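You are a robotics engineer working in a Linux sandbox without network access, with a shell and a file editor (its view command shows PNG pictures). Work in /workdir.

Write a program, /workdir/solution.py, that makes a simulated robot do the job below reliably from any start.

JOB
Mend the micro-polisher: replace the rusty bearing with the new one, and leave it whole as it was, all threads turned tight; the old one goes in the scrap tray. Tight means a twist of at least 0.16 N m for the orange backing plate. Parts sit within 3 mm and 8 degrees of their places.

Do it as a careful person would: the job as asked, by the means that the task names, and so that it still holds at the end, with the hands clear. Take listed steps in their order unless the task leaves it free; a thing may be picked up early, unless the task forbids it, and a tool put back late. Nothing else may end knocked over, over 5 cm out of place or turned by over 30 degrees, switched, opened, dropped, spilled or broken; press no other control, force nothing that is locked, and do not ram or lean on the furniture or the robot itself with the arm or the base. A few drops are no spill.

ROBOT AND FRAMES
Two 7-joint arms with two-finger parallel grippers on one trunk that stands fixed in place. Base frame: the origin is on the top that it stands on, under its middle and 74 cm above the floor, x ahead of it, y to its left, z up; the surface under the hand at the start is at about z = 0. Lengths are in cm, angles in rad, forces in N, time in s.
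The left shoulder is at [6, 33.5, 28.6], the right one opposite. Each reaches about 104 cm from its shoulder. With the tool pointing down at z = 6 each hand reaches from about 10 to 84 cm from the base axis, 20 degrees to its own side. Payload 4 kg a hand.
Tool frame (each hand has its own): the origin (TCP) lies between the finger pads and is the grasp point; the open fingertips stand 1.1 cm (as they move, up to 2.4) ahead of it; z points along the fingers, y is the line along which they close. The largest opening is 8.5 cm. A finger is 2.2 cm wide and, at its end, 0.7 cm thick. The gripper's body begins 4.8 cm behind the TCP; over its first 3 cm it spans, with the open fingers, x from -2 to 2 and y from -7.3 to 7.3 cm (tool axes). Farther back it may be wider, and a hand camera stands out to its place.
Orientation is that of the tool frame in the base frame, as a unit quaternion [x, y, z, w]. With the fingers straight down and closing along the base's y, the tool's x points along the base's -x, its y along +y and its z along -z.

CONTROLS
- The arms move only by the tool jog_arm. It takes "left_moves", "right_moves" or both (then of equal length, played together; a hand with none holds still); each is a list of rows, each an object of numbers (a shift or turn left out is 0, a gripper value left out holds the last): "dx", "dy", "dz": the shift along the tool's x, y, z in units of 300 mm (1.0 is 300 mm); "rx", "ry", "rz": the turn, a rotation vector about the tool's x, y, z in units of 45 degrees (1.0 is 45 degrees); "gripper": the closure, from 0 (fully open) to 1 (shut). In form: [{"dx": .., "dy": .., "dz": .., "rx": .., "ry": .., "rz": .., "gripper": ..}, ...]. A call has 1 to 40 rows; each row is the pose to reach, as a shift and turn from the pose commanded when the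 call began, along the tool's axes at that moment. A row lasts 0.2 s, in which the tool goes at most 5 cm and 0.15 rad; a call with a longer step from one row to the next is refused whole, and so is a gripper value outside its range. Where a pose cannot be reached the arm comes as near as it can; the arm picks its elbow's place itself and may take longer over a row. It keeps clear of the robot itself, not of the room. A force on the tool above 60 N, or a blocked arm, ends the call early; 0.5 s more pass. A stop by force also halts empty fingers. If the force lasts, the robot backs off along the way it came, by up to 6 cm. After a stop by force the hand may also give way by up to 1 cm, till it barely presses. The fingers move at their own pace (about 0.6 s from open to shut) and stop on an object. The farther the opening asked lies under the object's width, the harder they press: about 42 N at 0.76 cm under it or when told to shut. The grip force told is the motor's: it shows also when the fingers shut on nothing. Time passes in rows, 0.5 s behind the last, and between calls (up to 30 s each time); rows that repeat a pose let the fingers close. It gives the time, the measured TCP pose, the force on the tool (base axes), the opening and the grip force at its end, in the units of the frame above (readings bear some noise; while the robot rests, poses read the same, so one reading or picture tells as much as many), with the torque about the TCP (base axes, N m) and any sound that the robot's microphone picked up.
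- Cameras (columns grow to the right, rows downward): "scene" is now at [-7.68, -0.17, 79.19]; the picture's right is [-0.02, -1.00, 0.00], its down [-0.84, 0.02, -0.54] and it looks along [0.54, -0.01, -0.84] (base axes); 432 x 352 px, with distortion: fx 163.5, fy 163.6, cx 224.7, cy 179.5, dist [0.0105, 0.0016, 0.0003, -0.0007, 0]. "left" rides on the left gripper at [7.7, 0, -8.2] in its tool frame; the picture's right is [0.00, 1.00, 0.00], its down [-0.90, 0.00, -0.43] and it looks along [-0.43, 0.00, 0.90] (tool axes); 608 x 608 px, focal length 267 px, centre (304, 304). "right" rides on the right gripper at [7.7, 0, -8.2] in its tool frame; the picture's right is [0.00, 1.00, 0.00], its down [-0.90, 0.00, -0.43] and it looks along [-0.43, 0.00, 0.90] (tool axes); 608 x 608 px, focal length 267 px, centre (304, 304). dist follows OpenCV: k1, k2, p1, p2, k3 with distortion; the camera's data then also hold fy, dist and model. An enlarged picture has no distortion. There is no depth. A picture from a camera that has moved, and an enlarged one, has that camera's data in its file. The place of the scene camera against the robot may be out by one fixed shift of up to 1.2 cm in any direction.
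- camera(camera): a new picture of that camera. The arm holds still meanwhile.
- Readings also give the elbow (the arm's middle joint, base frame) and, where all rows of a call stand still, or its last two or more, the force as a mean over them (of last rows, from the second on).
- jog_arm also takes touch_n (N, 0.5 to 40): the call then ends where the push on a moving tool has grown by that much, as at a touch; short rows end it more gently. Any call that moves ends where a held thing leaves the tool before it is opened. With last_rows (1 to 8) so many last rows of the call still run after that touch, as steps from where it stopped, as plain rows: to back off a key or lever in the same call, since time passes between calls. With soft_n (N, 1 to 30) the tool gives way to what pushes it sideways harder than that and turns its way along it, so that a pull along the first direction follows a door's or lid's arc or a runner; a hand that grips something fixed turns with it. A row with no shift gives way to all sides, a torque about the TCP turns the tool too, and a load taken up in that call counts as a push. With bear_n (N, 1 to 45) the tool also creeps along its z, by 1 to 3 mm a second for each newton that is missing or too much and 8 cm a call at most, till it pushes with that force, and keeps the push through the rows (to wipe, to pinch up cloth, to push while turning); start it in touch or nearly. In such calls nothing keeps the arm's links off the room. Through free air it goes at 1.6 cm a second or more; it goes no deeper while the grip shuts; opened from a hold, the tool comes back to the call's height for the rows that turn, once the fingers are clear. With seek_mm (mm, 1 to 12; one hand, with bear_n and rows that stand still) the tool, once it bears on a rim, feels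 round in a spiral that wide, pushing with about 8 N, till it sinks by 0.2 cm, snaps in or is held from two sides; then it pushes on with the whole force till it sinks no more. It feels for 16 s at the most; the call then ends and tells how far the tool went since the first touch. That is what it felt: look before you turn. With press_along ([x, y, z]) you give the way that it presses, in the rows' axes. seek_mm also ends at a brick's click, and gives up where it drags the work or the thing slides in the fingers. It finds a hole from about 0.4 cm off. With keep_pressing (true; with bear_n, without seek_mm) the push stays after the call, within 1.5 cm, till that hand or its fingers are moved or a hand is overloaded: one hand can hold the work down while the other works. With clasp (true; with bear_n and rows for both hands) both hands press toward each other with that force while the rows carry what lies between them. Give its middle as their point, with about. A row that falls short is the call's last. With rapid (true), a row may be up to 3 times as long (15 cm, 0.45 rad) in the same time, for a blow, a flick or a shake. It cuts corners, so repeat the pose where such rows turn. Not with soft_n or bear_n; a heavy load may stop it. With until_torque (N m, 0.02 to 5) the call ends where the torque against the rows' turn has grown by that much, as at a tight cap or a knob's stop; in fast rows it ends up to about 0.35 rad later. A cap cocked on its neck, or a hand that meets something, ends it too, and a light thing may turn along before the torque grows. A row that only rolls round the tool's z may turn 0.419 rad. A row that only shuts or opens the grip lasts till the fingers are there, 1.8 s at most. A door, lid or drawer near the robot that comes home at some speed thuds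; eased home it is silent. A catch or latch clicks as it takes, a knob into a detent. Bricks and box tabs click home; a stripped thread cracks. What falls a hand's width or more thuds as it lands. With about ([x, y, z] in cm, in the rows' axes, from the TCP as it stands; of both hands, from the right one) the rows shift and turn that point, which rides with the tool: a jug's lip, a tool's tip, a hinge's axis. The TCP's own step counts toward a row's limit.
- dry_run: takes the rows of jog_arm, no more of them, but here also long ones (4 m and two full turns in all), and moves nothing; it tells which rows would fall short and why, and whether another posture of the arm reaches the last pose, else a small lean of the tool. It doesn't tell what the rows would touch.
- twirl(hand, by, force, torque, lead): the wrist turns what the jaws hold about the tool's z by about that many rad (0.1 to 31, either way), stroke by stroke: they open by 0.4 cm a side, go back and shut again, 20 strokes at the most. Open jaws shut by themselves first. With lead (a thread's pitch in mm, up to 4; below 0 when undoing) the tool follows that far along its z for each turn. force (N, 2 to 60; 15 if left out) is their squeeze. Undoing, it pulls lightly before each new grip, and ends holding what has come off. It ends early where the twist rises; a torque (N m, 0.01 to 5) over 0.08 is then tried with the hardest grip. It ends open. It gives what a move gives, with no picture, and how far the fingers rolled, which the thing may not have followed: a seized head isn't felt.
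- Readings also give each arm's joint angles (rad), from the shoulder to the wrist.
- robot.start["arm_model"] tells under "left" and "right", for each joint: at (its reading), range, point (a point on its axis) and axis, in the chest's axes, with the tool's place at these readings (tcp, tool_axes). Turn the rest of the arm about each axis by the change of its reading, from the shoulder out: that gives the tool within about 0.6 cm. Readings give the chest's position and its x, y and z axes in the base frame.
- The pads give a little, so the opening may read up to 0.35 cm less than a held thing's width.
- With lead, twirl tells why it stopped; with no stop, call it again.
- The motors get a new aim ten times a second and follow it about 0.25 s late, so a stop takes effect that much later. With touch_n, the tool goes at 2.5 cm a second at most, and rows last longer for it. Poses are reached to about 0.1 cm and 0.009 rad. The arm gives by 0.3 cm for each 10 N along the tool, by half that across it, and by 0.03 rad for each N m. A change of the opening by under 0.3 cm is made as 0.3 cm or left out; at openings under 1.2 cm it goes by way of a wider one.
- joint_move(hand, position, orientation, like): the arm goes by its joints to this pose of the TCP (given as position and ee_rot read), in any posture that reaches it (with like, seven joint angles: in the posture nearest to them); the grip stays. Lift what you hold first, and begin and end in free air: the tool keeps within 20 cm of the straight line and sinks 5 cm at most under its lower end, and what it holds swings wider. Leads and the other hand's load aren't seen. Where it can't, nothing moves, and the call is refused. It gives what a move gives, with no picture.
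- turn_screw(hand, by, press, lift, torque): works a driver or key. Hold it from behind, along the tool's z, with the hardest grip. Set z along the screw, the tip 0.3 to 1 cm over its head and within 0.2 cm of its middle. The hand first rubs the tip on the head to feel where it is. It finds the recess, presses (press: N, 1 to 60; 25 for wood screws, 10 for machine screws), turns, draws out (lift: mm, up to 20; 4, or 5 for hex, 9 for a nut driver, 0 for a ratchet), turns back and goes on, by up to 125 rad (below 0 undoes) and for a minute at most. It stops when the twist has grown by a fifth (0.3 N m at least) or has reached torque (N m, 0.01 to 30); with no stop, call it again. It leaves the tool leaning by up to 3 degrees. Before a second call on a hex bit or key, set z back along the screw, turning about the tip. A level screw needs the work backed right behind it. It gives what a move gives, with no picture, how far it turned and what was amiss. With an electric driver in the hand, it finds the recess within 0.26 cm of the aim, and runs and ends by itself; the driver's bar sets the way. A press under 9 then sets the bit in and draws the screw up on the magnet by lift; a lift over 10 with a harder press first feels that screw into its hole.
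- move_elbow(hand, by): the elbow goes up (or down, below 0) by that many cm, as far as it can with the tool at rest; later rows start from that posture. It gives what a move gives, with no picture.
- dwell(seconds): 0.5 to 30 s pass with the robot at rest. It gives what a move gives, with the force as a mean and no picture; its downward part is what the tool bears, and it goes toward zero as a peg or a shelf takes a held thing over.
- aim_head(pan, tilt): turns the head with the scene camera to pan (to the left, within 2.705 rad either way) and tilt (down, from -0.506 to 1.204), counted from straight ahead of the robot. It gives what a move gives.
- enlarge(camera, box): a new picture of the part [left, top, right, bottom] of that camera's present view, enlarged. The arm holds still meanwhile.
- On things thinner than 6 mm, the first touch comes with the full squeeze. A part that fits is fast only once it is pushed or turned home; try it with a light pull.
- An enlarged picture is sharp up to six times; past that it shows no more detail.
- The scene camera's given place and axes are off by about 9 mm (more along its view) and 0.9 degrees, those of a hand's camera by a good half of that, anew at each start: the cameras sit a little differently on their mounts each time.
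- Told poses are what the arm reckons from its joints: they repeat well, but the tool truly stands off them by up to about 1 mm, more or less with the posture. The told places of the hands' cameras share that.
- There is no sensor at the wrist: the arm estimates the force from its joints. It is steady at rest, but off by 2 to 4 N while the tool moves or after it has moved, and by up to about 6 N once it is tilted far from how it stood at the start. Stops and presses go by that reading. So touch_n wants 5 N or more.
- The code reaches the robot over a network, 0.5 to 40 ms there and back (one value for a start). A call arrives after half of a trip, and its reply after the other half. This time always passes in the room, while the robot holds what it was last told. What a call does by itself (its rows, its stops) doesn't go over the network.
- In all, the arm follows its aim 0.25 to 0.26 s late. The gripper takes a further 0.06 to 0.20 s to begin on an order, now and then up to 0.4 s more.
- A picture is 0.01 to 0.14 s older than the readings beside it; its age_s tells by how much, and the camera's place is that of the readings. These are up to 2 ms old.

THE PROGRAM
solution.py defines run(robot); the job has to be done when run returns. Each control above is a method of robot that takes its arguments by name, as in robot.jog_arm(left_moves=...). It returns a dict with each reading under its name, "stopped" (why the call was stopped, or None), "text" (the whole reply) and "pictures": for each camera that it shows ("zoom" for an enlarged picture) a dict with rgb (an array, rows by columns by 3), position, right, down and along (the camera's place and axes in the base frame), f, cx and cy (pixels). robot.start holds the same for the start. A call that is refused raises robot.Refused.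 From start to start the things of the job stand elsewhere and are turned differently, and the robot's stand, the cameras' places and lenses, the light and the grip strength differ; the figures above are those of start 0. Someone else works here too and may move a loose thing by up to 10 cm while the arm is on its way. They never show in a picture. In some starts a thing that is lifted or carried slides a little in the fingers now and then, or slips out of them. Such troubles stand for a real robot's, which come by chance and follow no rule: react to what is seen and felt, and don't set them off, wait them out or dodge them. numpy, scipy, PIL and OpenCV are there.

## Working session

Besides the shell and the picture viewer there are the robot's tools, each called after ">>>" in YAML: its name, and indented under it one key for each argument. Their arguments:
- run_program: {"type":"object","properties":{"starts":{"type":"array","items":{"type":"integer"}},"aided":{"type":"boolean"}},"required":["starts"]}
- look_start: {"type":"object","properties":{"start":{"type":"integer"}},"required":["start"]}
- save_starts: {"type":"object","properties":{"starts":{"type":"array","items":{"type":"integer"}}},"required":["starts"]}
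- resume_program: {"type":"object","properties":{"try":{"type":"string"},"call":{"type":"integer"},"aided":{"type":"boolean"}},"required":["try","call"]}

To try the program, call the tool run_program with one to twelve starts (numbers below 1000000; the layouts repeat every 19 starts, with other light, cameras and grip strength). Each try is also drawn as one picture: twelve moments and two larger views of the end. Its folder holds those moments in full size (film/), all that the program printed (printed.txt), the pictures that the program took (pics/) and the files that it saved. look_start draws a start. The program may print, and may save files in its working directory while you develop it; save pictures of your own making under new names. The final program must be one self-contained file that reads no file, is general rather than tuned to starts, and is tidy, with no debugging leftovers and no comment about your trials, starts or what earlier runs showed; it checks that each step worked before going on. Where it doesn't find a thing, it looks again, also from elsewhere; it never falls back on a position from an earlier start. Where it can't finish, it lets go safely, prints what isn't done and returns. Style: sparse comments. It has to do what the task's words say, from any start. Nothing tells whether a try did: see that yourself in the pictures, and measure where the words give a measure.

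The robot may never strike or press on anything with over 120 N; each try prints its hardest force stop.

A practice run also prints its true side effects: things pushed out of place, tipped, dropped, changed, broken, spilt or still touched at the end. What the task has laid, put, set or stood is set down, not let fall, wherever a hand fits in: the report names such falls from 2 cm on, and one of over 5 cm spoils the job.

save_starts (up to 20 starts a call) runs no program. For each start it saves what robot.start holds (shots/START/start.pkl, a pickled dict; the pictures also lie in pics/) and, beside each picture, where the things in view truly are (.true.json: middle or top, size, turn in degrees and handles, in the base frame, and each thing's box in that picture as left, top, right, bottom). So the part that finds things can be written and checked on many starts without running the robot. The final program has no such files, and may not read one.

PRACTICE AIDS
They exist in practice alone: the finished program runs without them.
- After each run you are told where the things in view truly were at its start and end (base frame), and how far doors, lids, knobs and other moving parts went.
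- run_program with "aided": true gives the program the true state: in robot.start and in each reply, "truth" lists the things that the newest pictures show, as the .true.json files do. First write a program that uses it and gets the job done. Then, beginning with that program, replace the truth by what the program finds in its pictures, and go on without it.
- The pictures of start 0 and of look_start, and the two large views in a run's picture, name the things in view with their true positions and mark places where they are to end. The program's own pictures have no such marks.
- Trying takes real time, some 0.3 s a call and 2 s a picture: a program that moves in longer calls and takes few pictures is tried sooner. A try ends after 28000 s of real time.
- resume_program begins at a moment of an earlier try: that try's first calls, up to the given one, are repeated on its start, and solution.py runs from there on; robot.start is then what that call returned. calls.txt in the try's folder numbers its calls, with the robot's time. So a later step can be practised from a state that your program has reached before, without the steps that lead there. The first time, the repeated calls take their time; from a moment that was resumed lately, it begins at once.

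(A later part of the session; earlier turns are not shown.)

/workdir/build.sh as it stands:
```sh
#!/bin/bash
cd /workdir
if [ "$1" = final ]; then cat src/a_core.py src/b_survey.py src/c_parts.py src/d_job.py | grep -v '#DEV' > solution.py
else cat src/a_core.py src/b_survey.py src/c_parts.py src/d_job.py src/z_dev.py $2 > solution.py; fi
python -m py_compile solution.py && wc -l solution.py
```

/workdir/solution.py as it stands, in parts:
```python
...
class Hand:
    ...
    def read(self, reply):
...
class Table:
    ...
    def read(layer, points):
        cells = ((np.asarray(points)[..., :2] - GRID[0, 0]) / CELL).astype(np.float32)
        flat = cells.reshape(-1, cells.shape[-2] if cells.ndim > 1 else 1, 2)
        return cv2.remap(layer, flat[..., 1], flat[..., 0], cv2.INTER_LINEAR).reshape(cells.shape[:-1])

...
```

```bash
cd /workdir; ls tmp/lock*; d=$(ls -d runs/03*_start53 | tail -1); echo $d; sed 's/ j7 .* F\[/ F[/' $d/log.txt | grep -v " l [0-9]" | cut -c1-150
```

```text
tmp/lock0
tmp/lock1
runs/036_start53
# variant 1
   2 r 636 n20 touch=5 -> [43.89 -5.37 13.62] h0.56 F[ 0.2 -1.6 -0.6] T-0.03 op 3.28/44 row 11 (right hand): TOUCH by as much as was  | z7.56 F0
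   3 r 639 n15 bear_=42 -> [44.17 -5.17 11.36] h0.56 F[-6.1 -6.4 37.5] T0.03 op 3.24/44  | z7.57 F-0
# pressed to 8.900
# STATE pushed seal (([43.8, -5.3, 11.3]), -48.0, 53) cover (([43.6, -5.4,  6.8]), -44.0, 0)
   5 r 641 grip 5.0 -> [44.16 -5.17 11.36] h0.56 F[ 0.  -1.2 -0.5] T-0.10 op 5.04/0  | z7.56 F0
   6 r 642 n1 -> [43.39 -5.76 13.03] h0.56 F[-0.2 -2.2 -1.5] T0.06 op 5.04/0  | z7.56 F-0
   7 r 642 n1 -> [43.61 -5.53 15.17] h0.57 F[-0.8 -1.1 -1.7] T0.09 op 5.04/0  | z7.56 F-0
   8 r 643 n1 -> [43.56 -5.53 15.05] h0.57 F[-1.1 -1.5 -1.3] T0.10 op 5.04/0  | z7.56 F0
# mark spindle [44.14 -5.31 11.6 ] yaw 0.0 tilt 0.0 sc 0.33
  10 r 644 n1 -> [43.57 -5.48 17.53] h0.57 F[-0.8 -1.7 -2.7] T-0.03 op 5.04/0  | z7.56 F0
  11 r 645 n1 -> [43.61 -5.52 17.57] h0.57 F[-0.8 -1.7 -2.5] T-0.17 op 5.04/0  | z7.56 F-0
# mark spindle [44.14 -5.31 11.6 ] yaw 0.0 tilt 0.0 sc 0.33 [44.1  -5.31 11.6 ] yaw 0.0 tilt 0.0 sc 0.35
# inspect 12 dust seal [43.6  -5.55 10.56] yaw -42.3 tilt 0.0 sc 0.35 err [-0.2  -0.25 -1.19] true yaw -48.0 tilt 53
# askew dust seal [43.96 -5.32 11.63] yaw -42.3 tilt 22.1 sc 0.49 [43.82 -5.4  11.22]
# askew dust seal [44.01 -5.38 11.63] yaw -42.3 tilt 29.1 sc 0.38 [43.79 -5.39 11.24]
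# askew dust seal [44.08 -5.24 11.76] yaw -42.3 tilt 2.3 sc 0.41 [44.07 -5.24 11.31]
# askew dust seal [44.11 -5.23 11.8 ] yaw -42.3 tilt 2.3 sc 0.40 [44.1  -5.21 11.35]
# askew dust seal [43.94 -5.31 11.2 ] yaw -42.3 tilt 5.1 sc 0.38 [43.94 -5.27 10.76]
# askew dust seal [43.9  -5.27 11.64] yaw -42.3 tilt 23.8 sc 0.41 [43.82 -5.43 11.22]
  13 r 650 n1 -> [43.63 -5.51 15.37] h0.57 F[ 1.7 -1.5 -0.2] T-0.15 op 5.04/0  | z7.56 F0
  14 r 651 grip 1.5 -> [43.63 -5.62 15.38] h0.57 F[ 1.7 -1.5  0.2] T-0.10 op 1.52/0  | z7.56 F0
  15 r 652 n20 touch=5 -> [43.6  -5.57 15.15] h0.57 F[ 1.1 -0.3  0.2] T-0.05 op 1.52/0 row 4 (right hand): TOUCH by as much as was a | z7.56 F0
# touches 12.690
  16 r 656 n12 bear_=42 -> [43.85 -5.33 15.14] h0.57 F[-5.7 -6.  39.9] T-0.15 op 1.36/5  | z7.58 F-0
# pressed 12.680
  17 r 657 n5 -> [43.86 -5.37 15.18] h0.57 F[ 0.8 -0.8 13.1] T-0.15 op 1.28/0  | z7.56 F-0
  18 r 659 grip 5.0 -> [43.83 -5.41 15.2 ] h0.57 F[ 0.8 -1.1 -1. ] T-0.11 op 5.04/0  | z7.56 F-0
  19 r 660 grip 5.0 -> [43.83 -5.4  15.21] h0.57 F[ 0.9 -1.1 -1.1] T-0.14 op 5.04/0  | z7.56 F-0
  20 r 661 n1 -> [43.38 -5.75 14.34] h0.57 F[-0.2 -2.3 -1. ] T-0.15 op 5.04/0  | z7.56 F-0
  21 r 662 n1 -> [43.59 -5.54 15.08] h0.57 F[-0.9 -3.1 -1.1] T-0.17 op 5.04/0  | z7.56 F-0
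  22 r 662 n1 -> [43.59 -5.53 15.05] h0.57 F[-1.  -3.2 -1. ] T-0.18 op 5.04/0  | z7.56 F-0
# mark spindle [44.16 -5.29 11.6 ] yaw 0.0 tilt 0.0 sc 0.33
  24 r 663 n1 -> [43.58 -5.52 17.67] h0.57 F[ 0.3 -1.4  0.9] T-0.14 op 5.04/0  | z7.56 F-0
  25 r 664 n1 -> [43.58 -5.52 17.63] h0.57 F[ 0.1 -1.6  0.5] T-0.18 op 5.04/0  | z7.56 F-0
# mark spindle [44.13 -5.25 11.6 ] yaw 0.0 tilt 0.0 sc 0.30 [44.11 -5.29 11.6 ] yaw 0.0 tilt 0.0 sc 0.36
# inspect 26 dust seal [43.57 -5.51 10.62] yaw -42.3 tilt 0.0 sc 0.33 err [-0.23 -0.21 -1.13] true yaw -47.0 tilt 53
# askew dust seal [44.19 -5.15 11.67] yaw -42.3 tilt 52.3 sc 0.57 [43.89 -5.34 11.39]
# askew dust seal [44.   -5.35 11.64] yaw -42.3 tilt 27.2 sc 0.39 [43.79 -5.36 11.24]
# askew dust seal [44.09 -5.21 11.74] yaw -42.3 tilt 1.5 sc 0.40 [44.08 -5.21 11.29]
# askew dust seal [44.02 -5.23 11.58] yaw -42.3 tilt 4.4 sc 0.36 [44.   -5.2  11.13]
# askew dust seal [44.09 -5.21 11.77] yaw -42.3 tilt 0.5 sc 0.39 [44.09 -5.21 11.32]
# askew dust seal [43.93 -5.23 11.64] yaw -42.3 tilt 26.2 sc 0.40 [43.83 -5.41 11.23]
  32 r 676 n1 -> [43.55 -5.54 20.02] h0.57 F[ 0.3 -1.3 -0.7] T-0.21 op 5.04/0  | z7.46 F40
  33 r 677 n2 -> [43.57 -5.56 15.07] h0.57 F[-0.3 -2.5 -1.2] T-0.11 op 5.04/0  | z7.46 F41
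  34 r 678 n1 -> [43.57 -5.55 15.11] h0.57 F[-0.2 -2.8 -1.4] T-0.12 op 5.04/0  | z7.46 F40
# mark spindle [44.17 -5.3  11.6 ] yaw 0.0 tilt 0.0 sc 0.32
  36 r 679 n1 -> [43.62 -5.52 17.61] h0.57 F[ 0.6 -2.  -1.3] T0.00 op 5.04/0  | z7.46 F40
  37 r 680 n1 -> [43.62 -5.5  17.56] h0.57 F[ 0.7 -2.1 -1.2] T-0.03 op 5.04/0  | z7.46 F41
# mark spindle [44.11 -5.17 11.6 ] yaw 0.0 tilt 0.0 sc 0.32 [44.12 -5.3  11.6 ] yaw 0.0 tilt 0.0 sc 0.35
# inspect 38 dust seal [43.59 -5.54 10.51] yaw -42.3 tilt 0.0 sc 0.34 err [-0.21 -0.24 -1.24] true yaw -47.0 tilt 53
# askew dust seal [43.97 -5.31 11.63] yaw -42.3 tilt 22.1 sc 0.47 [43.83 -5.39 11.22]
# askew dust seal [44.01 -5.36 11.63] yaw -42.3 tilt 27.2 sc 0.37 [43.8  -5.37 11.23]
# askew dust seal [44.07 -5.25 11.7 ] yaw -42.3 tilt 2.3 sc 0.40 [44.06 -5.24 11.25]
# askew dust seal [44.1  -5.22 11.79] yaw -42.3 tilt 1.5 sc 0.38 [44.1  -5.21 11.34]
# askew dust seal [44.13 -5.21 11.83] yaw -42.3 tilt 0.5 sc 0.38 [44.13 -5.21 11.38]
# askew dust seal [43.92 -5.25 11.64] yaw -42.3 tilt 23.9 sc 0.39 [43.83 -5.41 11.22]
  39 r 685 grip 5.0 -> [43.62 -5.5  17.56] h0.57 F[ 0.6 -2.2 -1.3] T-0.04 op 5.04/0  | z7.46 F40
  40 r 686 n1 -> [43.89 -5.46 15.57] h0.52 F[ 0.6 -0.8 -1. ] T-0.06 op 5.04/0  | z7.46 F41
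  41 r 687 n6 touch=9 -> [43.79 -5.38 12.99] h0.52 F[-0.6 -0.5  0. ] T-0.20 op 5.04/0  | z7.46 F40
  42 r 688 n1 -> [43.86 -5.34 12.94] h0.52 F[-0.5 -0.4  0. ] T-0.23 op 5.04/0  | z7.46 F40
  43 r 689 grip 0.0 -> [43.84 -5.34 12.95] h0.52 F[ 0.2 -0.6  0.3] T-0.23 op 3.32/44  | z7.46 F40
  45 r 692 n6 -> [43.83 -5.42 14.16] h0.52 F[-0.9 -2.1 -0.8] T-0.18 op 3.32/45  | z7.46 F40
  46 r 694 n6 -> [43.78 -5.36 15.34] h0.52 F[ 0.4 -2.8 -1.1] T-0.18 op 3.32/44  | z7.46 F40
  47 r 696 n6 -> [43.82 -5.39 16.51] h0.52 F[-0.3 -2.4  0.1] T-0.10 op 3.32/45  | z7.46 F40
  48 r 696 n1 -> [43.82 -5.4  20.04] h0.52 F[ 0.6 -3.3 -0.8] T0.04 op 3.32/45  | z7.46 F40
# route 4.000 [4.  3.7 3.4 3.1]
  49 r 698 n6 -> [ 38.95 -24.96  20.09] h0.56 F[-0.9 -1.7 -1.1] T-0.11 op 3.32/45  | z7.46 F40
  50 r 700 n4 -> [ 38.89 -25.02   6.02] h0.56 F[ 0.  -1.   0.5] T-0.11 op 3.28/45  | z7.46 F40
  51 r 701 n6 touch=9 -> [ 39.08 -25.04   3.48] h0.56 F[ 0.7 -2.1 -0.3] T-0.07 op 3.28/44  | z7.46 F40
  52 r 703 n10 touch=5 -> [ 39.1  -25.03   2.93] h0.56 F[-0.5 -2.9  0.3] T-0.02 op 3.28/45 row 7 (right hand): TOUCH by as much as was a | z7.53 F3
  53 r 704 grip 5.0 -> [ 39.09 -25.03   2.92] h0.56 F[-0.4 -2.7  0.1] T-0.03 op 5.04/0  | z7.53 F3
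  54 r 705 n1 -> [ 39.02 -25.02   6.1 ] h0.56 F[ 0.7 -3.4  0.1] T-0.01 op 5.04/0  | z7.53 F3
# take dust seal [ 39. -25.]
  55 r 706 grip 5.4 -> [ 39.01 -25.02   6.08] h0.56 F[ 0.7 -3.4 -0.1] T0.02 op 5.44/0  | z7.53 F3
  56 r 707 n4 -> [ 39.03 -25.08  19.96] h0.56 F[ 1.  -1.3 -3.8] T-0.15 op 5.44/0  | z7.53 F3
  57 r 708 n1 -> [ 39.02 -25.01  19.98] h0.52 F[-0.1 -1.4 -3.1] T-0.16 op 5.44/0  | z7.53 F3
  58 r 709 n4 -> [ 38.94 -25.04   6.88] h0.53 F[ 0.8 -2.2 -0.6] T-0.16 op 5.44/0  | z7.53 F3
  59 r 710 n1 -> [ 38.92 -25.04   6.91] h0.53 F[ 1.  -2.1 -0.8] T-0.18 op 5.44/0  | z7.53 F3
# sight 60 dust seal [ 38.89 -25.19   0.9 ] yaw 0.0 tilt 0.0 sc 0.71 err [ 0.09 -0.09 -0.05] true yaw -42.0 tilt 0
  61 r 711 n1 -> [ 38.94 -25.15   6.94] h0.53 F[ 0.7 -2.3 -0.4] T-0.13 op 5.44/0  | z7.53 F3
  62 r 714 n9 touch=9 -> [ 38.86 -25.17   2.55] h0.53 F[ 0.7 -1.   1. ] T-0.12 op 5.44/0  | z7.53 F3
  63 r 714 n1 -> [ 38.85 -25.17   2.46] h0.53 F[ 0.6 -1.1  0.6] T-0.20 op 5.44/0  | z7.53 F3
  64 r 716 grip 0.0 -> [ 38.84 -25.17   2.46] h0.53 F[ 0.6 -1.   0.8] T-0.18 op 3.32/45  | z7.53 F3
  65 r 717 n5 -> [ 38.81 -25.2    5.5 ] h0.53 F[ 0.7 -2.3 -1. ] T-0.03 op 3.32/45  | z7.53 F3
  66 r 718 n4 -> [ 38.81 -25.23  20.  ] h0.53 F[ 1.  -2.7 -0.7] T-0.18 op 3.32/45  | z7.53 F3
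# route 4.000 [4.  3.7 3.4 3.1]
  67 r 720 n5 -> [42.34 -6.31 19.96] h0.56 F[-0.4 -1.7 -1.5] T0.04 op 3.28/45  | z7.53 F3
  68 r 721 n1 -> [42.35 -6.36 19.99] h0.56 F[-0.5 -1.6 -1.6] T0.02 op 3.28/45  | z7.53 F3
# mark spindle [43.63 -5.56 11.6 ] yaw 0.0 tilt 0.0 sc 0.70
  70 r 722 n1 -> [42.35 -6.36 19.99] h0.56 F[-0.4 -1.6 -1.7] T0.04 op 3.28/45  | z7.53 F3
# held 71 dust seal [42.16 -6.47 18.4 ] yaw -42.3 tilt 0.0 sc 0.51 err [-0.24 -0.17 -0.35] true yaw -42.0 tilt 0
# shift [-0.19 -0.11  0.  ]
# route 4.000 [4.  3.7 3.4 3.1]
  72 r 724 n5 -> [ 38.99 -25.09  20.03] h0.56 F[ 1.  -0.8 -0.1] T-0.03 op 3.28/45  | z7.53 F3
  73 r 725 n4 -> [ 39.06 -24.97   6.04] h0.56 F[ 0.6 -3.   0.4] T-0.20 op 3.28/45  | z7.53 F3
  74 r 727 n6 touch=9 -> [ 39.03 -24.94   3.48] h0.56 F[ 1.  -2.5 -1.3] T-0.22 op 3.28/45  | z7.53 F3
  75 r 729 n10 touch=5 -> [ 39.06 -24.95   2.36] h0.56 F[ 1.1 -2.4 -0.4] T0.04 op 3.28/44 row 10 (right hand): TOUCH by as much as was  | z7.53 F1
  76 r 730 grip 5.0 -> [ 39.06 -24.95   2.36] h0.56 F[ 1.2 -2.4 -0.9] T0.02 op 5.00/0  | z7.54 F0
  77 r 731 n1 -> [ 38.95 -24.99   6.11] h0.56 F[-0.5 -1.6 -2.1] T-0.13 op 5.00/0  | z7.54 F0
# take dust seal [ 39. -25.]
  78 r 732 grip 5.4 -> [ 38.96 -24.99   6.1 ] h0.56 F[-0.5 -1.8 -2. ] T-0.11 op 5.40/0  | z7.54 F0
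  79 r 734 n4 -> [ 38.98 -25.01  20.04] h0.56 F[ 0.7 -4.1 -2. ] T-0.13 op 5.40/0  | z7.54 F0
  80 r 734 n1 -> [ 38.99 -25.02  20.02] h0.53 F[ 0.3 -3.3 -2.2] T-0.08 op 5.40/0  | z7.54 F0
  81 r 736 n4 -> [ 39.06 -24.92   6.82] h0.53 F[ 0.6 -1.6 -1.4] T0.03 op 5.40/0  | z7.54 F0
  82 r 736 n1 -> [ 38.99 -24.96   6.88] h0.53 F[ 0.9 -1.  -1.2] T-0.11 op 5.40/0  | z7.54 F0
# sight 83 dust seal [ 39.12 -24.96   0.9 ] yaw 0.0 tilt 0.0 sc 0.71 err [ 0.02 -0.06 -0.05] true yaw -43.0 tilt 0
  84 r 738 n1 -> [ 39.13 -24.97   6.87] h0.53 F[ 0.6 -1.4 -1.2] T-0.19 op 5.40/0  | z7.54 F0
  85 r 740 n9 touch=9 -> [ 39.1  -24.94   2.58] h0.53 F[ 0.8 -2.1  0.4] T-0.18 op 5.40/0  | z7.54 F0
  86 r 741 n1 -> [ 39.06 -24.97   2.49] h0.53 F[ 0.7 -2.   0.3] T-0.28 op 5.40/0  | z7.54 F0
  87 r 742 grip 0.0 -> [ 39.06 -24.97   2.5 ] h0.53 F[ 0.5 -2.1  0.8] T-0.19 op 3.32/45  | z7.54 F0
  88 r 743 n5 -> [ 39.08 -24.99   5.53] h0.53 F[-1.6 -0.2 -0.6] T-0.18 op 3.32/45  | z7.54 F0
  89 r 745 n4 -> [ 39.06 -24.94  20.09] h0.53 F[ 0.6 -1.9 -0.9] T-0.20 op 3.32/45  | z7.54 F0
# route 4.000 [4.  3.7 3.4 3.1]
  90 r 746 n5 -> [42.24 -6.28 20.  ] h0.57 F[-0.8 -1.6 -0.6] T-0.04 op 3.32/45  | z7.54 F0
  91 r 747 n1 -> [42.33 -6.39 20.01] h0.56 F[-0.4 -2.  -0.5] T-0.11 op 3.32/45  | z7.54 F0
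# mark spindle [43.64 -5.56 11.6 ] yaw 0.0 tilt 0.0 sc 0.69
  93 r 748 n1 -> [42.33 -6.39 20.01] h0.56 F[-0.5 -2.1 -0.4] T-0.12 op 3.32/45  | z7.54 F0
# held 94 dust seal [42.4  -6.35 18.42] yaw -42.3 tilt 0.0 sc 0.50 err [ 0.1  -0.05 -0.03] true yaw -41.0 tilt 0
# shift [0.07 0.04 0.  ]
  95 r 749 n2 -> [43.58 -5.61 15.33] h0.56 F[-1.6 -1.8 -0.8] T-0.09 op 3.32/45  | z7.54 F0
  96 r 752 n20 touch=5 -> [43.61 -5.6  13.87] h0.56 F[-0.7 -1.3  0.5] T-0.08 op 3.32/45 row 10 (right hand): TOUCH by as much as was  | z7.54 F0
# rests at 11.383
 102 r 761 n8 bear_=16 -> [43.66 -5.54 12.76] h0.57 F[-3.3 -3.2 11.2] T-0.02 op 3.28/45  | z7.45 F40
# sought {'bear_n': 16} [ 0.08  0.06 10.27]
 103 r 764 n15 bear_=42 -> [43.69 -5.54  9.87] h0.57 F[-8.6 -7.2 43.1] T0.05 op 3.28/45  | z7.45 F39
# pressed to 7.383
 104 r 766 grip 5.0 -> [43.64 -5.58  9.83] h0.57 F[ 0.7  0.4 -1. ] T0.00 op 5.00/0  | z7.45 F40
 105 r 767 n2 -> [43.6  -5.7  12.88] h0.57 F[ 0.  -1.2 -0.8] T-0.31 op 5.00/0  | z7.45 F39
 106 r 768 n1 -> [43.64 -5.53 15.07] h0.56 F[ 1.  -1.1 -0.2] T-0.23 op 5.00/0  | z7.45 F40
 107 r 768 n1 -> [43.64 -5.51 15.05] h0.57 F[ 1.  -0.8  0.1] T-0.29 op 5.00/0  | z7.45 F40
# mark spindle [43.69 -5.54 11.6 ] yaw 0.0 tilt 0.0 sc 0.70
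# inspect 108 dust seal [43.7  -5.56  8.44] yaw -42.3 tilt 0.0 sc 0.48 err [ 0.1  -0.06 -0.01] true yaw -41.0 tilt 0
 109 r 771 n1 -> [43.61 -5.51 12.02] h0.57 F[ 1.1 -1.3  0.5] T-0.04 op 5.00/0  | z7.45 F40
 110 r 773 grip 1.5 -> [43.62 -5.5  12.07] h0.57 F[ 1.  -1.3  0.5] T-0.15 op 1.48/0  | z7.45 F40
 111 r 774 n7 touch=5 -> [43.69 -5.51 10.9 ] h0.57 F[ 0.1 -1.9  2.5] T0.11 op 1.48/0  | z7.45 F40
# touches 8.440
 112 r 777 n12 bear_=42 -> [43.72 -5.49 10.85] h0.57 F[-9.6 -8.7 41.4] T0.04 op 1.52/2  | z7.45 F39
# pressed 8.390
 113 r 779 n5 -> [43.72 -5.48 10.86] h0.57 F[-2.3 -2.6 12.1] T0.05 op 1.48/0  | z7.45 F39
 114 r 781 grip 5.0 -> [43.7  -5.51 10.9 ] h0.57 F[ 1.5 -1.7 -1.3] T-0.10 op 5.00/0  | z7.45 F40
 115 r 782 n2 -> [43.7  -5.62 14.43] h0.57 F[-0.9 -1.4 -2.5] T-0.16 op 5.00/0  | z7.45 F40
 116 r 782 n1 -> [43.64 -5.5  15.01] h0.57 F[-1.3 -1.6 -1.7] T-0.21 op 5.00/0  | z7.45 F40
 117 r 783 n1 -> [43.66 -5.49 15.05] h0.57 F[-1.  -1.8 -1.4] T-0.16 op 5.00/0  | z7.45 F40
# mark spindle [43.69 -5.54 11.6 ] yaw 0.0 tilt 0.0 sc 0.71
# inspect 118 dust seal [43.69 -5.55  8.37] yaw -42.3 tilt 0.0 sc 0.51 err [ 0.09 -0.05 -0.08] true yaw -41.0 tilt 0
# FITTED
# STATE end seal (([43.6, -5.5,  8. ]), -41.0, 0) cover (([43.6, -5.5,  6.8]), -43.0, 0)
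```

```bash
cd /workdir && ./build.sh final && grep -n "log(\|DEV" solution.py; awk 'length>120' solution.py | wc -l; wc -l solution.py; python -c "import ast;ast.parse(open('solution.py').read())"; cp solution.py tmp/final_v9.py; rm -rf tmp/src_v9; cp -r src tmp/src_v9; diff tmp/final_v8.py tmp/final_v9.py
```

```text
1429 solution.py
0
1429 solution.py
4a5
> from collections import Counter
436a438,442
>     @property
>     def clear(self):
>         """The height of the TCP at which it is well off the spindle."""
>         return max(TIP.top, self.seat) + self.reach + 1.5
> 
456c462
<     tilt: float
---
>     tilt: np.ndarray    # rotation vector about its level diameter
458a465,468
>     @property
>     def steep(self):
>         return np.linalg.norm(self.tilt) > 0.35
> 
527c537
<             return Sighting(guess + best[:3] @ axes, wrap(yaw + best[3]), best[4], quality)
---
>             return Sighting(guess + best[:3] @ axes, wrap(yaw + best[3]), best[4] * hinge, quality)
603c613
<         self.lying = {}
---
>         self.lying, self.retakes = {}, Counter()
1128,1130c1138,1143
<             if seen.score > (0.28 if settled and measured else 0.33) and seen.pos[2] > part.top - 0.5:
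<                 return seen
<             if part is not PAD and (seen := self.find_askew(view, part)):
---
>             fair = seen.score > (0.28 if settled and measured else 0.33) and seen.pos[2] > part.top - 0.5
>             if part is not PAD and (not fair or seen.pos[2] > part.top + 0.6):
>                 askew = self.find_askew(view, part)
>                 if askew and (not fair or askew.score > seen.score + 0.05):
>                     return askew
>             if fair:
1135,1139c1148,1155
<         """Look for a part that hangs tilted on the spindle's thread."""
<         top = at(self.spindle, max(part.seat, SHOULDER) + part.height)
<         seen = max((locate(view, part, top, 0.7, depth=0.5, yaw=self.yaw, tilt=0.4, pivot=pivot)
<                     for pivot in np.arange(4) * np.pi / 4), key=lambda sighting: sighting.score)
<         return replace(seen, pos=at(seen.pos, top[2] + 0.35)) if seen.score > 0.36 else None
---
>         """Look for a part that hangs tilted on the spindle's thread; the steeper it hangs, the better it must match."""
>         top, found = at(self.spindle, max(part.seat, SHOULDER) + part.height), []
>         for pivot in np.arange(6) * np.pi / 6:
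>             seen = locate(view, part, top, 0.8, depth=0.5, yaw=self.yaw, tilt=0.9, pivot=pivot, step=0.13)
>             middle = seen.pos - Rot.from_rotvec(seen.tilt).apply(part.height / 2 * UP)
>             if np.linalg.norm(middle[:2] - self.spindle) < 0.75 and seen.score > 0.36 + 0.06 * seen.steep:
>                 found.append(replace(seen, pos=at(middle, top[2] + 0.35)))
>         return max(found, key=lambda sighting: sighting.score, default=None)
1173,1177c1189,1190
<         """Draw a part off in short stages, so that a slip is noticed before the fingers drag the spindle.
< 
<         A bearing is twisted to and fro all the way, and gripped lower down once it is out of its pocket.
<         """
<         hand = self.worker
---
>         """Grip a part on the spindle and draw it up; one that hangs steeply is taken by its level diameter."""
>         hand, place, heading = self.worker, self.spindle, self.heading
1178a1192,1196
>         opening = min(part.width + 1.6, OPEN)
>         if seen.steep:
>             place, level, holder = seen.pos[:2], SHOULDER, self.other_arm(hand)
>             heading = max(HEADINGS, key=lambda facing: -abs(np.cos(facing - direction(seen.tilt)))
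>                           + min(self.clearance(hand, at(place, level + part.reach), facing, opening, holder), 1.0))
1180,1184c1198,1200
<         pos = at(self.spindle + wing_offset(part, seen.yaw, self.heading),
<                  level + covered + 0.1 + fingertip(part.width))
<         clear = max(TIP.top, part.seat) + part.reach + 1.5
<         hand.grip(min(part.width + 1.6, OPEN))
<         hand.move(at(pos, clear), upright(self.heading), within=0.12)
---
>         pos = at(place + wing_offset(part, seen.yaw, heading), level + covered + 0.1 + fingertip(part.width))
>         hand.grip(opening)
>         hand.move(at(pos, part.clear), upright(heading), within=0.12)
1187c1203,1211
<         self.wing_in_hand = wrap(seen.yaw - self.heading)
---
>         self.wing_in_hand = wrap(seen.yaw - heading)
>         return self.draw_up(part, pos, covered)
> 
>     def draw_up(self, part, pos, covered=0.0):
>         """Draw the held part off in short stages, so that a slip is noticed before the fingers drag the spindle.
> 
>         A bearing is twisted to and fro all the way, and gripped lower down once it is out of its pocket.
>         """
>         hand = self.worker
1190c1214
<         twist = max((-0.45, 0.45), key=lambda turn: self.clearance(hand, pos, self.heading + turn, part.width,
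---
>         twist = max((-0.45, 0.45), key=lambda turn: self.clearance(hand, pos, hand.heading + turn, part.width,
1193c1217
<         while hand.holds() and hand.pos[2] < clear:
---
>         while hand.holds() and hand.pos[2] < part.clear:
1195c1219
<             binding = part in (OLD, NEW) and height < clear - 1.8
---
>             binding = part in (OLD, NEW) and height < part.clear - 1.8
1248a1273,1277
>         return offset if part is PAD else self.check_grip(part, offset)
> 
>     def check_grip(self, part, offset):
>         """Correct the offset by where the held part is seen; None if it has shifted so far that it is taken afresh."""
>         hand = self.worker
1251,1256c1280,1285
<         seen = locate(view, part, top, 0.8, depth=0.8, yaw=self.yaw, turn=0.2, tilt=0.25)
<         if part is PAD or seen.score < 0.3:
<             return offset
<         if not 0.25 < top[2] - seen.pos[2] < 0.6:  # one view tells depth poorly: believe only a plain slide
<             seen.pos = view.onto(seen.pos, top[2])
<         return hand.pos - seen.pos + part.height * UP
---
>         seen = locate(view, part, top, 0.8, yaw=self.yaw, turn=0.2)
>         if (seen.score < 0.25 or np.linalg.norm(seen.pos - top) > 0.2) and self.retakes[part] < 2:
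>             self.retakes[part] += 1
>             self.park(hand)
>             return None
>         return offset if seen.score < 0.25 else offset + top - seen.pos
1260c1289
<         hand = self.worker
---
>         hand, threaded = self.worker, over[2] + max(part.seat + 0.7, SHOULDER + 0.3)
1262,1266c1291,1302
<         for options in ({'bear_n': 24}, {'bear_n': 10, 'seek_mm': 4}):
<             if part is not PAD and hand.pos[2] > over[2] + TIP.top - 0.3 and hand.holds() and self.bear_down(FIRM):
<                 hand.jog([STILL] * 6, **options)
<         on_axis = np.linalg.norm(hand.pos[:2] - over[:2]) < 0.5
<         return part is PAD or on_axis and hand.pos[2] < over[2] + TIP.top - 0.3
---
>         for options in ({'bear_n': 16}, {'bear_n': 24, 'seek_mm': 4}, {'bear_n': 26}):
>             if part is not PAD and hand.pos[2] > threaded and hand.holds() and self.bear_down(FIRM):
>                 hand.jog([STILL] * 8, **options)
>         return part is PAD or np.linalg.norm(hand.pos[:2] - over[:2]) < 0.6 and hand.pos[2] < threaded
> 
>     def push_down(self, part, over):
>         """Push the held part down the spindle; False if it sticks short of its seat and is to be taken afresh."""
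>         hand = self.worker
>         hand.jog([STILL] * 15, bear_n=PUSH.get(part, 12))
>         stuck = part is not PAD and hand.pos[2] > over[2] + part.seat + 0.5 and self.retakes[part] < 4
>         self.retakes[part] += stuck
>         return not stuck
1277,1281c1313
<         if not self.thread_on(part, over) and hand.holds():
<             hand.push(2.5 * UP, 8)
<             if hand.holds():
<                 self.park(hand)
<             return False
---
>         placed = self.thread_on(part, over)
1283,1285c1315,1320
<             self.tight = hand.holds() and self.screw_tight()
<         elif hand.holds():
<             hand.jog([STILL] * 15, bear_n=PUSH.get(part, 12))
---
>             self.tight = placed and hand.holds() and self.screw_tight()
>         elif placed and hand.holds():
>             placed = self.push_down(part, over)
>         if not placed and hand.holds() and self.draw_up(part, over):
>             self.park(hand)
>             return False
1337c1372,1374
<                 if seen and part is not PLATE and (seen.pos[2] > part.top + 0.2 or part in PRESS and not count):
---
>                 if seen is None or seen.steep or part is PLATE:
>                     break
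>                 if seen.pos[2] > part.top + 0.2 or part in PRESS and not count:
```

>>> run_program:
  starts: [60,68,72,73]

```text
start 60: the program ran to its end; ended at 1030 s after 615 calls; force stops 1, the hardest at 60 N; side effects: none; picture: runs/037_start60/film.png
truly, at the start (base frame, cm): micro-polisher middle [34.0, 18.1, 5.8], turned -66.0 degrees; new bearing middle [23.4, -25.4, 1.1], turned -66.0 degrees; bearing cover middle [38.1, 9.1, 6.8], turned -66.0 degrees; blue dust seal middle [38.1, 9.1, 8.0], turned -66.0 degrees; brass counterweight middle [38.3, 8.7, 9.0], turned -66.0 degrees; white spacer middle [38.1, 9.1, 10.0], turned -66.0 degrees; orange backing plate middle [38.1, 9.1, 11.9], turned -66.0 degrees; yellow foam pad middle [38.1, 9.1, 14.2], turned -66.0 degrees; scrap tray top [39.5, -22.6, 0.4], turned -99.0 degrees; polisher leaflet middle [58.2, -7.0, 13.3], turned -90.0 degrees; scrap tray middle [39.5, -22.6, 1.2], turned -99.0 degrees; teal parts tray middle [23.4, -25.4, 0.6], turned -66.0 degrees
truly, at the end (base frame, cm): micro-polisher middle [34.5, 17.6, 5.8], turned -67.0 degrees; new bearing middle [38.3, 8.6, 6.3], turned -51.0 degrees; bearing cover middle [38.2, 8.6, 6.8], turned -25.0 degrees; blue dust seal middle [38.3, 8.6, 8.0], turned -73.0 degrees; brass counterweight middle [38.4, 8.2, 9.0], turned -65.0 degrees; orange backing plate middle [38.3, 8.6, 11.9], turned 16.0 degrees; yellow foam pad middle [38.3, 8.6, 14.2], turned -56.0 degrees; rusty bearing middle [39.3, -23.0, 1.1], turned -61.0 degrees; scrap tray top [39.5, -22.6, 0.4], turned -99.0 degrees

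start 68: the program ran to its end; ended at 1096 s after 636 calls; force stops 1, the hardest at 60 N; side effects: none; picture: runs/037_start68/film.png
truly, at the start (base frame, cm): micro-polisher middle [38.0, 8.1, 5.8], turned 158.0 degrees; new bearing middle [13.9, 5.3, 1.1], turned 161.0 degrees; bearing cover middle [28.9, 11.7, 6.8], turned 158.0 degrees; blue dust seal middle [28.9, 11.7, 8.0], turned 158.0 degrees; brass counterweight middle [28.4, 11.8, 9.0], turned 158.0 degrees; white spacer middle [28.9, 11.7, 10.0], turned 158.0 degrees; orange backing plate middle [28.9, 11.7, 11.9], turned 158.0 degrees; yellow foam pad middle [28.9, 11.7, 14.2], turned 158.0 degrees; scrap tray top [12.3, -10.4, 0.4], turned -162.0 degrees; polisher leaflet middle [43.1, -29.2, 13.3], turned -179.0 degrees; scrap tray middle [12.3, -10.4, 1.2], turned -162.0 degrees; teal parts tray middle [13.9, 5.3, 0.6], turned 161.0 degrees
truly, at the end (base frame, cm): micro-polisher middle [38.4, 8.6, 5.8], turned 158.0 degrees; new bearing middle [29.3, 12.3, 6.3], turned 144.0 degrees; bearing cover middle [29.2, 12.2, 6.8], turned 144.0 degrees; blue dust seal middle [29.3, 12.2, 8.0], turned -179.0 degrees; brass counterweight middle [28.8, 12.4, 9.0], turned 158.0 degrees; orange backing plate middle [29.3, 12.3, 11.9], turned -131.0 degrees; yellow foam pad middle [29.3, 12.3, 14.2], turned 149.0 degrees; rusty bearing middle [12.1, -10.6, 1.1], turned 164.0 degrees; scrap tray top [12.3, -10.4, 0.4], turned -162.0 degrees; garage door section middle [29.0, -57.6, 42.7], turned to -0.0 degrees (shut 0.0, open 95.0)
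truly, parts that move: garage door section turns from 0 (shut) to 95 (open) degrees: -0 at the start, -0 to -0 on the way, -0 at the end

start 72: the program ran to its end; ended at 1008 s after 598 calls; force stops 0; side effects: none; picture: runs/037_start72/film.png
truly, at the start (base frame, cm): micro-polisher middle [36.2, 1.4, 5.8], turned -42.0 degrees; new bearing middle [61.4, -6.4, 1.1], turned 29.0 degrees; bearing cover middle [43.5, -5.2, 6.8], turned -42.0 degrees; blue dust seal middle [43.5, -5.2, 8.0], turned -42.0 degrees; brass counterweight middle [43.8, -5.5, 9.0], turned -42.0 degrees; white spacer middle [43.5, -5.2, 10.0], turned -42.0 degrees; orange backing plate middle [43.5, -5.2, 11.9], turned -42.0 degrees; yellow foam pad middle [43.5, -5.2, 14.2], turned -42.0 degrees; scrap tray top [65.1, 10.3, 0.4], turned -7.0 degrees; polisher leaflet middle [48.4, 30.4, 13.3], turned 4.0 degrees; teal parts tray middle [61.4, -6.4, 0.6], turned 29.0 degrees; garage door section middle [51.1, 57.6, 42.7], turned to -0.0 degrees (shut 0.0, open 95.0); scrap tray middle [65.1, 10.3, 1.2], turned -7.0 degrees
truly, at the end (base frame, cm): micro-polisher middle [36.6, 0.8, 5.8], turned -42.0 degrees; bearing cover middle [43.7, -5.8, 6.8], turned -41.0 degrees; blue dust seal middle [43.8, -5.7, 8.0], turned -42.0 degrees; brass counterweight middle [44.2, -6.1, 9.0], turned -39.0 degrees; white spacer middle [43.8, -5.8, 10.0], turned -39.0 degrees; orange backing plate middle [43.8, -5.7, 11.9], turned 42.0 degrees; yellow foam pad middle [43.8, -5.7, 14.2], turned 35.0 degrees; rusty bearing middle [65.3, 10.6, 1.1], turned -42.0 degrees; scrap tray top [65.1, 10.3, 0.4], turned -7.0 degrees; garage door section middle [51.1, 57.6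, 42.7], turned to -0.0 degrees (shut 0.0, open 95.0); garage door section middle [51.0, 58.3, 88.5], turned to 0.0 degrees (shut 0.0, open 95.0)
truly, parts that move: garage door section turns from 0 (shut) to 95 (open) degrees: -0 at the start, -0 to -0 on the way, -0 at the end; garage door section turns from 0 (shut) to 95 (open) degrees: -0 at the start, -0 to -0 on the way, -0 at the end; garage door section turns from 0 (shut) to 95 (open) degrees: 0 at the start, 0 to 0 on the way, 0 at the end

start 73: the program ran to its end; ended at 1013 s after 597 calls; force stops 0; side effects: none; picture: runs/037_start73/film.png
truly, at the start (base frame, cm): micro-polisher middle [33.9, 14.3, 5.8], turned -67.0 degrees; new bearing middle [21.2, -18.4, 1.1], turned -103.0 degrees; bearing cover middle [37.7, 5.3, 6.8], turned -67.0 degrees; blue dust seal middle [37.7, 5.3, 8.0], turned -67.0 degrees; brass counterweight middle [37.9, 4.9, 9.0], turned -67.0 degrees; white spacer middle [37.7, 5.3, 10.0], turned -67.0 degrees; orange backing plate middle [37.7, 5.3, 11.9], turned -67.0 degrees; yellow foam pad middle [37.7, 5.3, 14.2], turned -67.0 degrees; scrap tray top [35.0, -23.3, 0.4], turned -94.0 degrees; polisher leaflet middle [56.2, 0.7, 13.3], turned -90.0 degrees; scrap tray middle [35.0, -23.3, 1.2], turned -94.0 degrees; teal parts tray middle [21.2, -18.4, 0.6], turned -103.0 degrees; garage door section middle [82.6, -6.1, 42.7], turned to -0.0 degrees (shut 0.0, open 95.0)
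truly, at the end (base frame, cm): micro-polisher middle [34.2, 14.1, 5.8], turned -67.0 degrees; new bearing middle [38.0, 5.1, 6.3], turned -83.0 degrees; bearing cover middle [38.0, 5.1, 6.8], turned -84.0 degrees; blue dust seal middle [38.0, 5.1, 8.0], turned -45.0 degrees; brass counterweight middle [38.2, 4.7, 9.0], turned -66.0 degrees; orange backing plate middle [38.0, 5.1, 11.9], turned 31.0 degrees; yellow foam pad middle [38.0, 5.1, 14.2], turned -74.0 degrees; rusty bearing middle [34.8, -23.5, 1.1], turned -60.0 degrees; scrap tray top [35.0, -23.3, 0.4], turned -94.0 degrees
truly, parts that move: garage door section turns from 0 (shut) to 95 (open) degrees: -0 at the start, -0 to -0 on the way, 0 at the end
```

```bash
cd /workdir && for s in 60 68 72 73; do echo "== $s"; cat runs/037_start$s/printed.txt; wc -l runs/037_start$s/calls.txt; grep -n -i "stop" runs/037_start$s/calls.txt | head -20; done; ls runs/037_start60
```

```text
== 60
615 runs/037_start60/calls.txt
== 68
636 runs/037_start68/calls.txt
== 72
598 runs/037_start72/calls.txt
== 73
597 runs/037_start73/calls.txt
calls.txt
film
film.png
pics
printed.txt
solution.py
```

View /workdir/runs/037_start60/film.png

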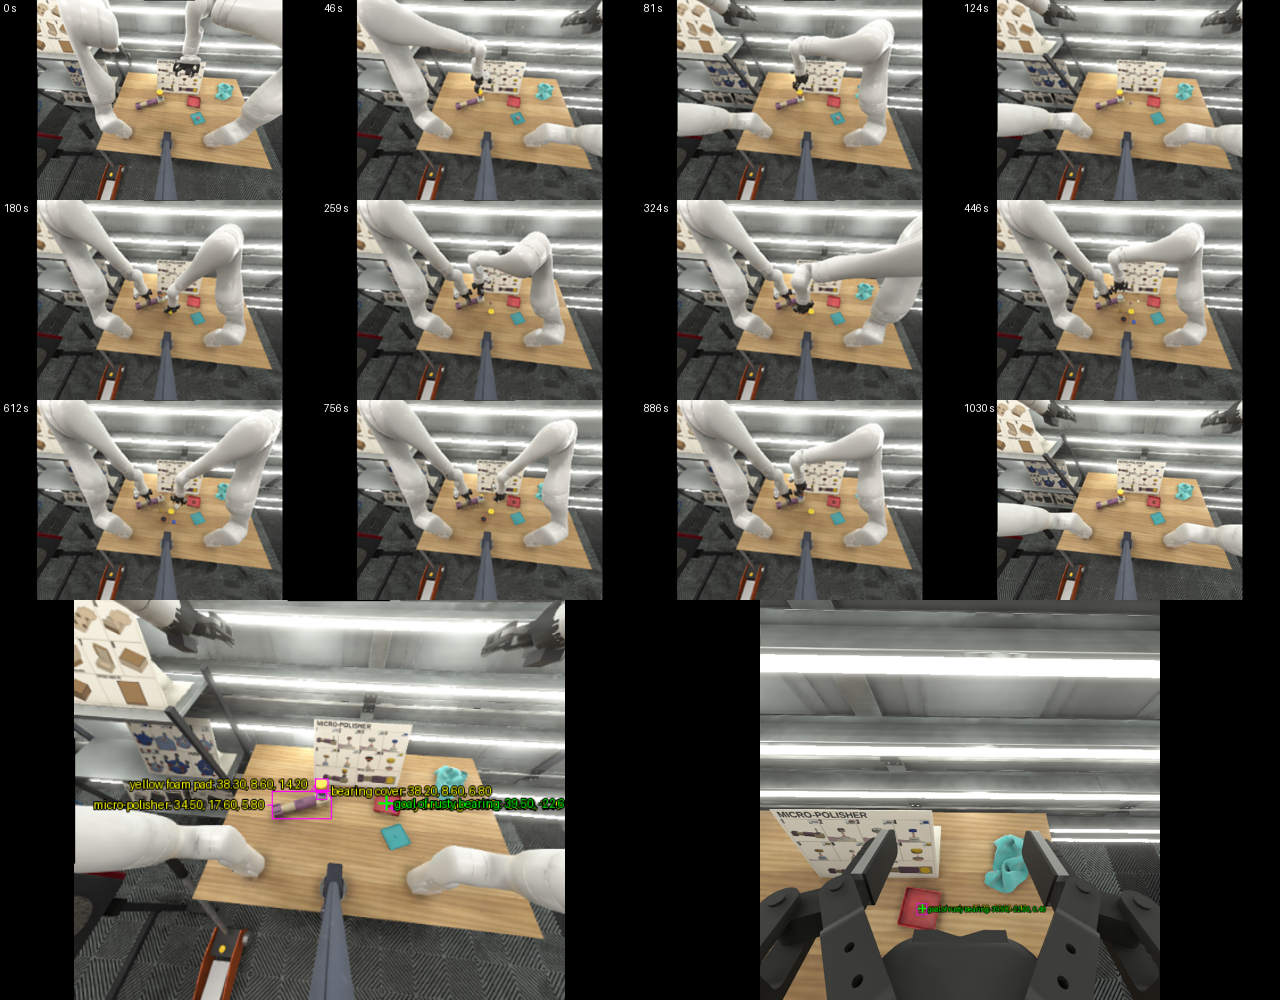

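```bash
cd /workdir && head -5 runs/037_start60/calls.txt | cut -c1-300; echo ...; cut -c1-170 runs/037_start60/calls.txt | awk '{print}' | sed -n '60,615p' | grep -v "camera\|enlarge" | cut -c1-150 | head -150
```

```text
1 1.2 s jog_arm
2 2.1 s jog_arm
3 10.2 s joint_move
4 18.2 s joint_move
5 18.3 s camera
...
60 90.7 s joint_move
61 92.0 s jog_arm
62 96.3 s joint_move
63 97.9 s jog_arm
64 99.2 s jog_arm
65 100.0 s jog_arm
67 101.0 s jog_arm
68 103.1 s jog_arm
69 103.8 s jog_arm
70 105.1 s jog_arm
71 106.6 s jog_arm
72 108.0 s jog_arm
73 110.0 s jog_arm
74 111.5 s jog_arm
75 113.2 s jog_arm
76 115.7 s jog_arm
77 116.8 s jog_arm
78 117.5 s jog_arm
79 119.7 s jog_arm
80 121.0 s jog_arm
81 124.4 s joint_move
82 125.9 s jog_arm
83 133.8 s joint_move
84 135.3 s jog_arm
85 140.2 s jog_arm
86 142.9 s jog_arm
87 144.1 s jog_arm
88 145.2 s jog_arm
89 146.7 s jog_arm
90 150.0 s joint_move
91 151.5 s jog_arm
92 152.2 s jog_arm
93 152.9 s jog_arm
95 154.5 s jog_arm
96 156.5 s jog_arm
97 158.0 s jog_arm
98 158.7 s jog_arm
99 159.4 s jog_arm
100 160.1 s jog_arm
102 161.7 s jog_arm
103 162.4 s jog_arm
104 163.5 s jog_arm
105 164.2 s jog_arm
106 166.2 s jog_arm
107 167.3 s jog_arm
108 170.2 s jog_arm
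109 170.9 s jog_arm
110 173.0 s jog_arm
111 174.3 s jog_arm
112 176.0 s jog_arm
113 178.0 s jog_arm
114 180.1 s jog_arm
115 180.8 s jog_arm
116 182.4 s jog_arm
117 183.9 s jog_arm
118 185.4 s jog_arm
119 186.9 s jog_arm
120 188.3 s jog_arm
121 189.7 s jog_arm
122 190.4 s jog_arm
123 191.1 s jog_arm
125 192.7 s jog_arm
126 195.4 s jog_arm
127 197.1 s jog_arm
128 197.8 s jog_arm
129 199.1 s jog_arm
130 200.2 s jog_arm
131 203.8 s jog_arm
132 204.9 s jog_arm
133 208.6 s jog_arm
134 209.9 s jog_arm
135 213.4 s jog_arm
136 214.5 s jog_arm
137 218.2 s jog_arm
138 219.5 s jog_arm
139 223.0 s jog_arm
140 224.1 s jog_arm
141 227.8 s jog_arm
142 229.6 s jog_arm
143 233.1 s jog_arm
144 234.2 s jog_arm
145 237.9 s jog_arm
146 239.7 s jog_arm
147 243.2 s jog_arm
148 244.8 s jog_arm
149 248.5 s jog_arm
150 250.3 s jog_arm
151 253.8 s jog_arm
152 255.5 s jog_arm
153 259.2 s jog_arm
154 261.0 s jog_arm
155 264.5 s jog_arm
156 265.8 s jog_arm
157 269.6 s jog_arm
158 271.2 s jog_arm
159 274.7 s jog_arm
160 276.2 s jog_arm
161 279.9 s jog_arm
162 281.7 s jog_arm
163 285.2 s jog_arm
164 286.7 s jog_arm
165 290.4 s jog_arm
166 292.0 s jog_arm
167 295.5 s jog_arm
168 296.9 s jog_arm
169 300.6 s jog_arm
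170 302.4 s jog_arm
171 305.9 s jog_arm
172 307.4 s jog_arm
173 311.1 s jog_arm
174 312.7 s jog_arm
175 316.2 s jog_arm
176 319.1 s jog_arm
177 320.1 s jog_arm
178 321.8 s jog_arm
179 323.7 s jog_arm
180 325.0 s jog_arm
181 326.7 s jog_arm
182 329.3 s jog_arm
183 330.6 s jog_arm
184 331.3 s jog_arm
185 332.4 s jog_arm
186 333.9 s jog_arm
187 335.4 s jog_arm
188 336.9 s jog_arm
189 337.8 s jog_arm
190 338.5 s jog_arm
192 341.2 s jog_arm
193 341.9 s jog_arm
194 344.0 s jog_arm
195 344.7 s jog_arm
196 345.8 s jog_arm
197 348.7 s jog_arm
198 351.6 s jog_arm
199 352.4 s jog_arm
200 354.1 s jog_arm
201 355.4 s jog_arm
202 357.1 s jog_arm
203 359.6 s jog_arm
204 360.9 s jog_arm
205 361.6 s jog_arm
206 362.7 s jog_arm
207 364.2 s jog_arm
208 365.7 s jog_arm
209 367.2 s jog_arm
210 368.1 s jog_arm
211 368.8 s jog_arm
213 372.0 s jog_arm
214 372.8 s jog_arm
215 375.2 s jog_arm
```

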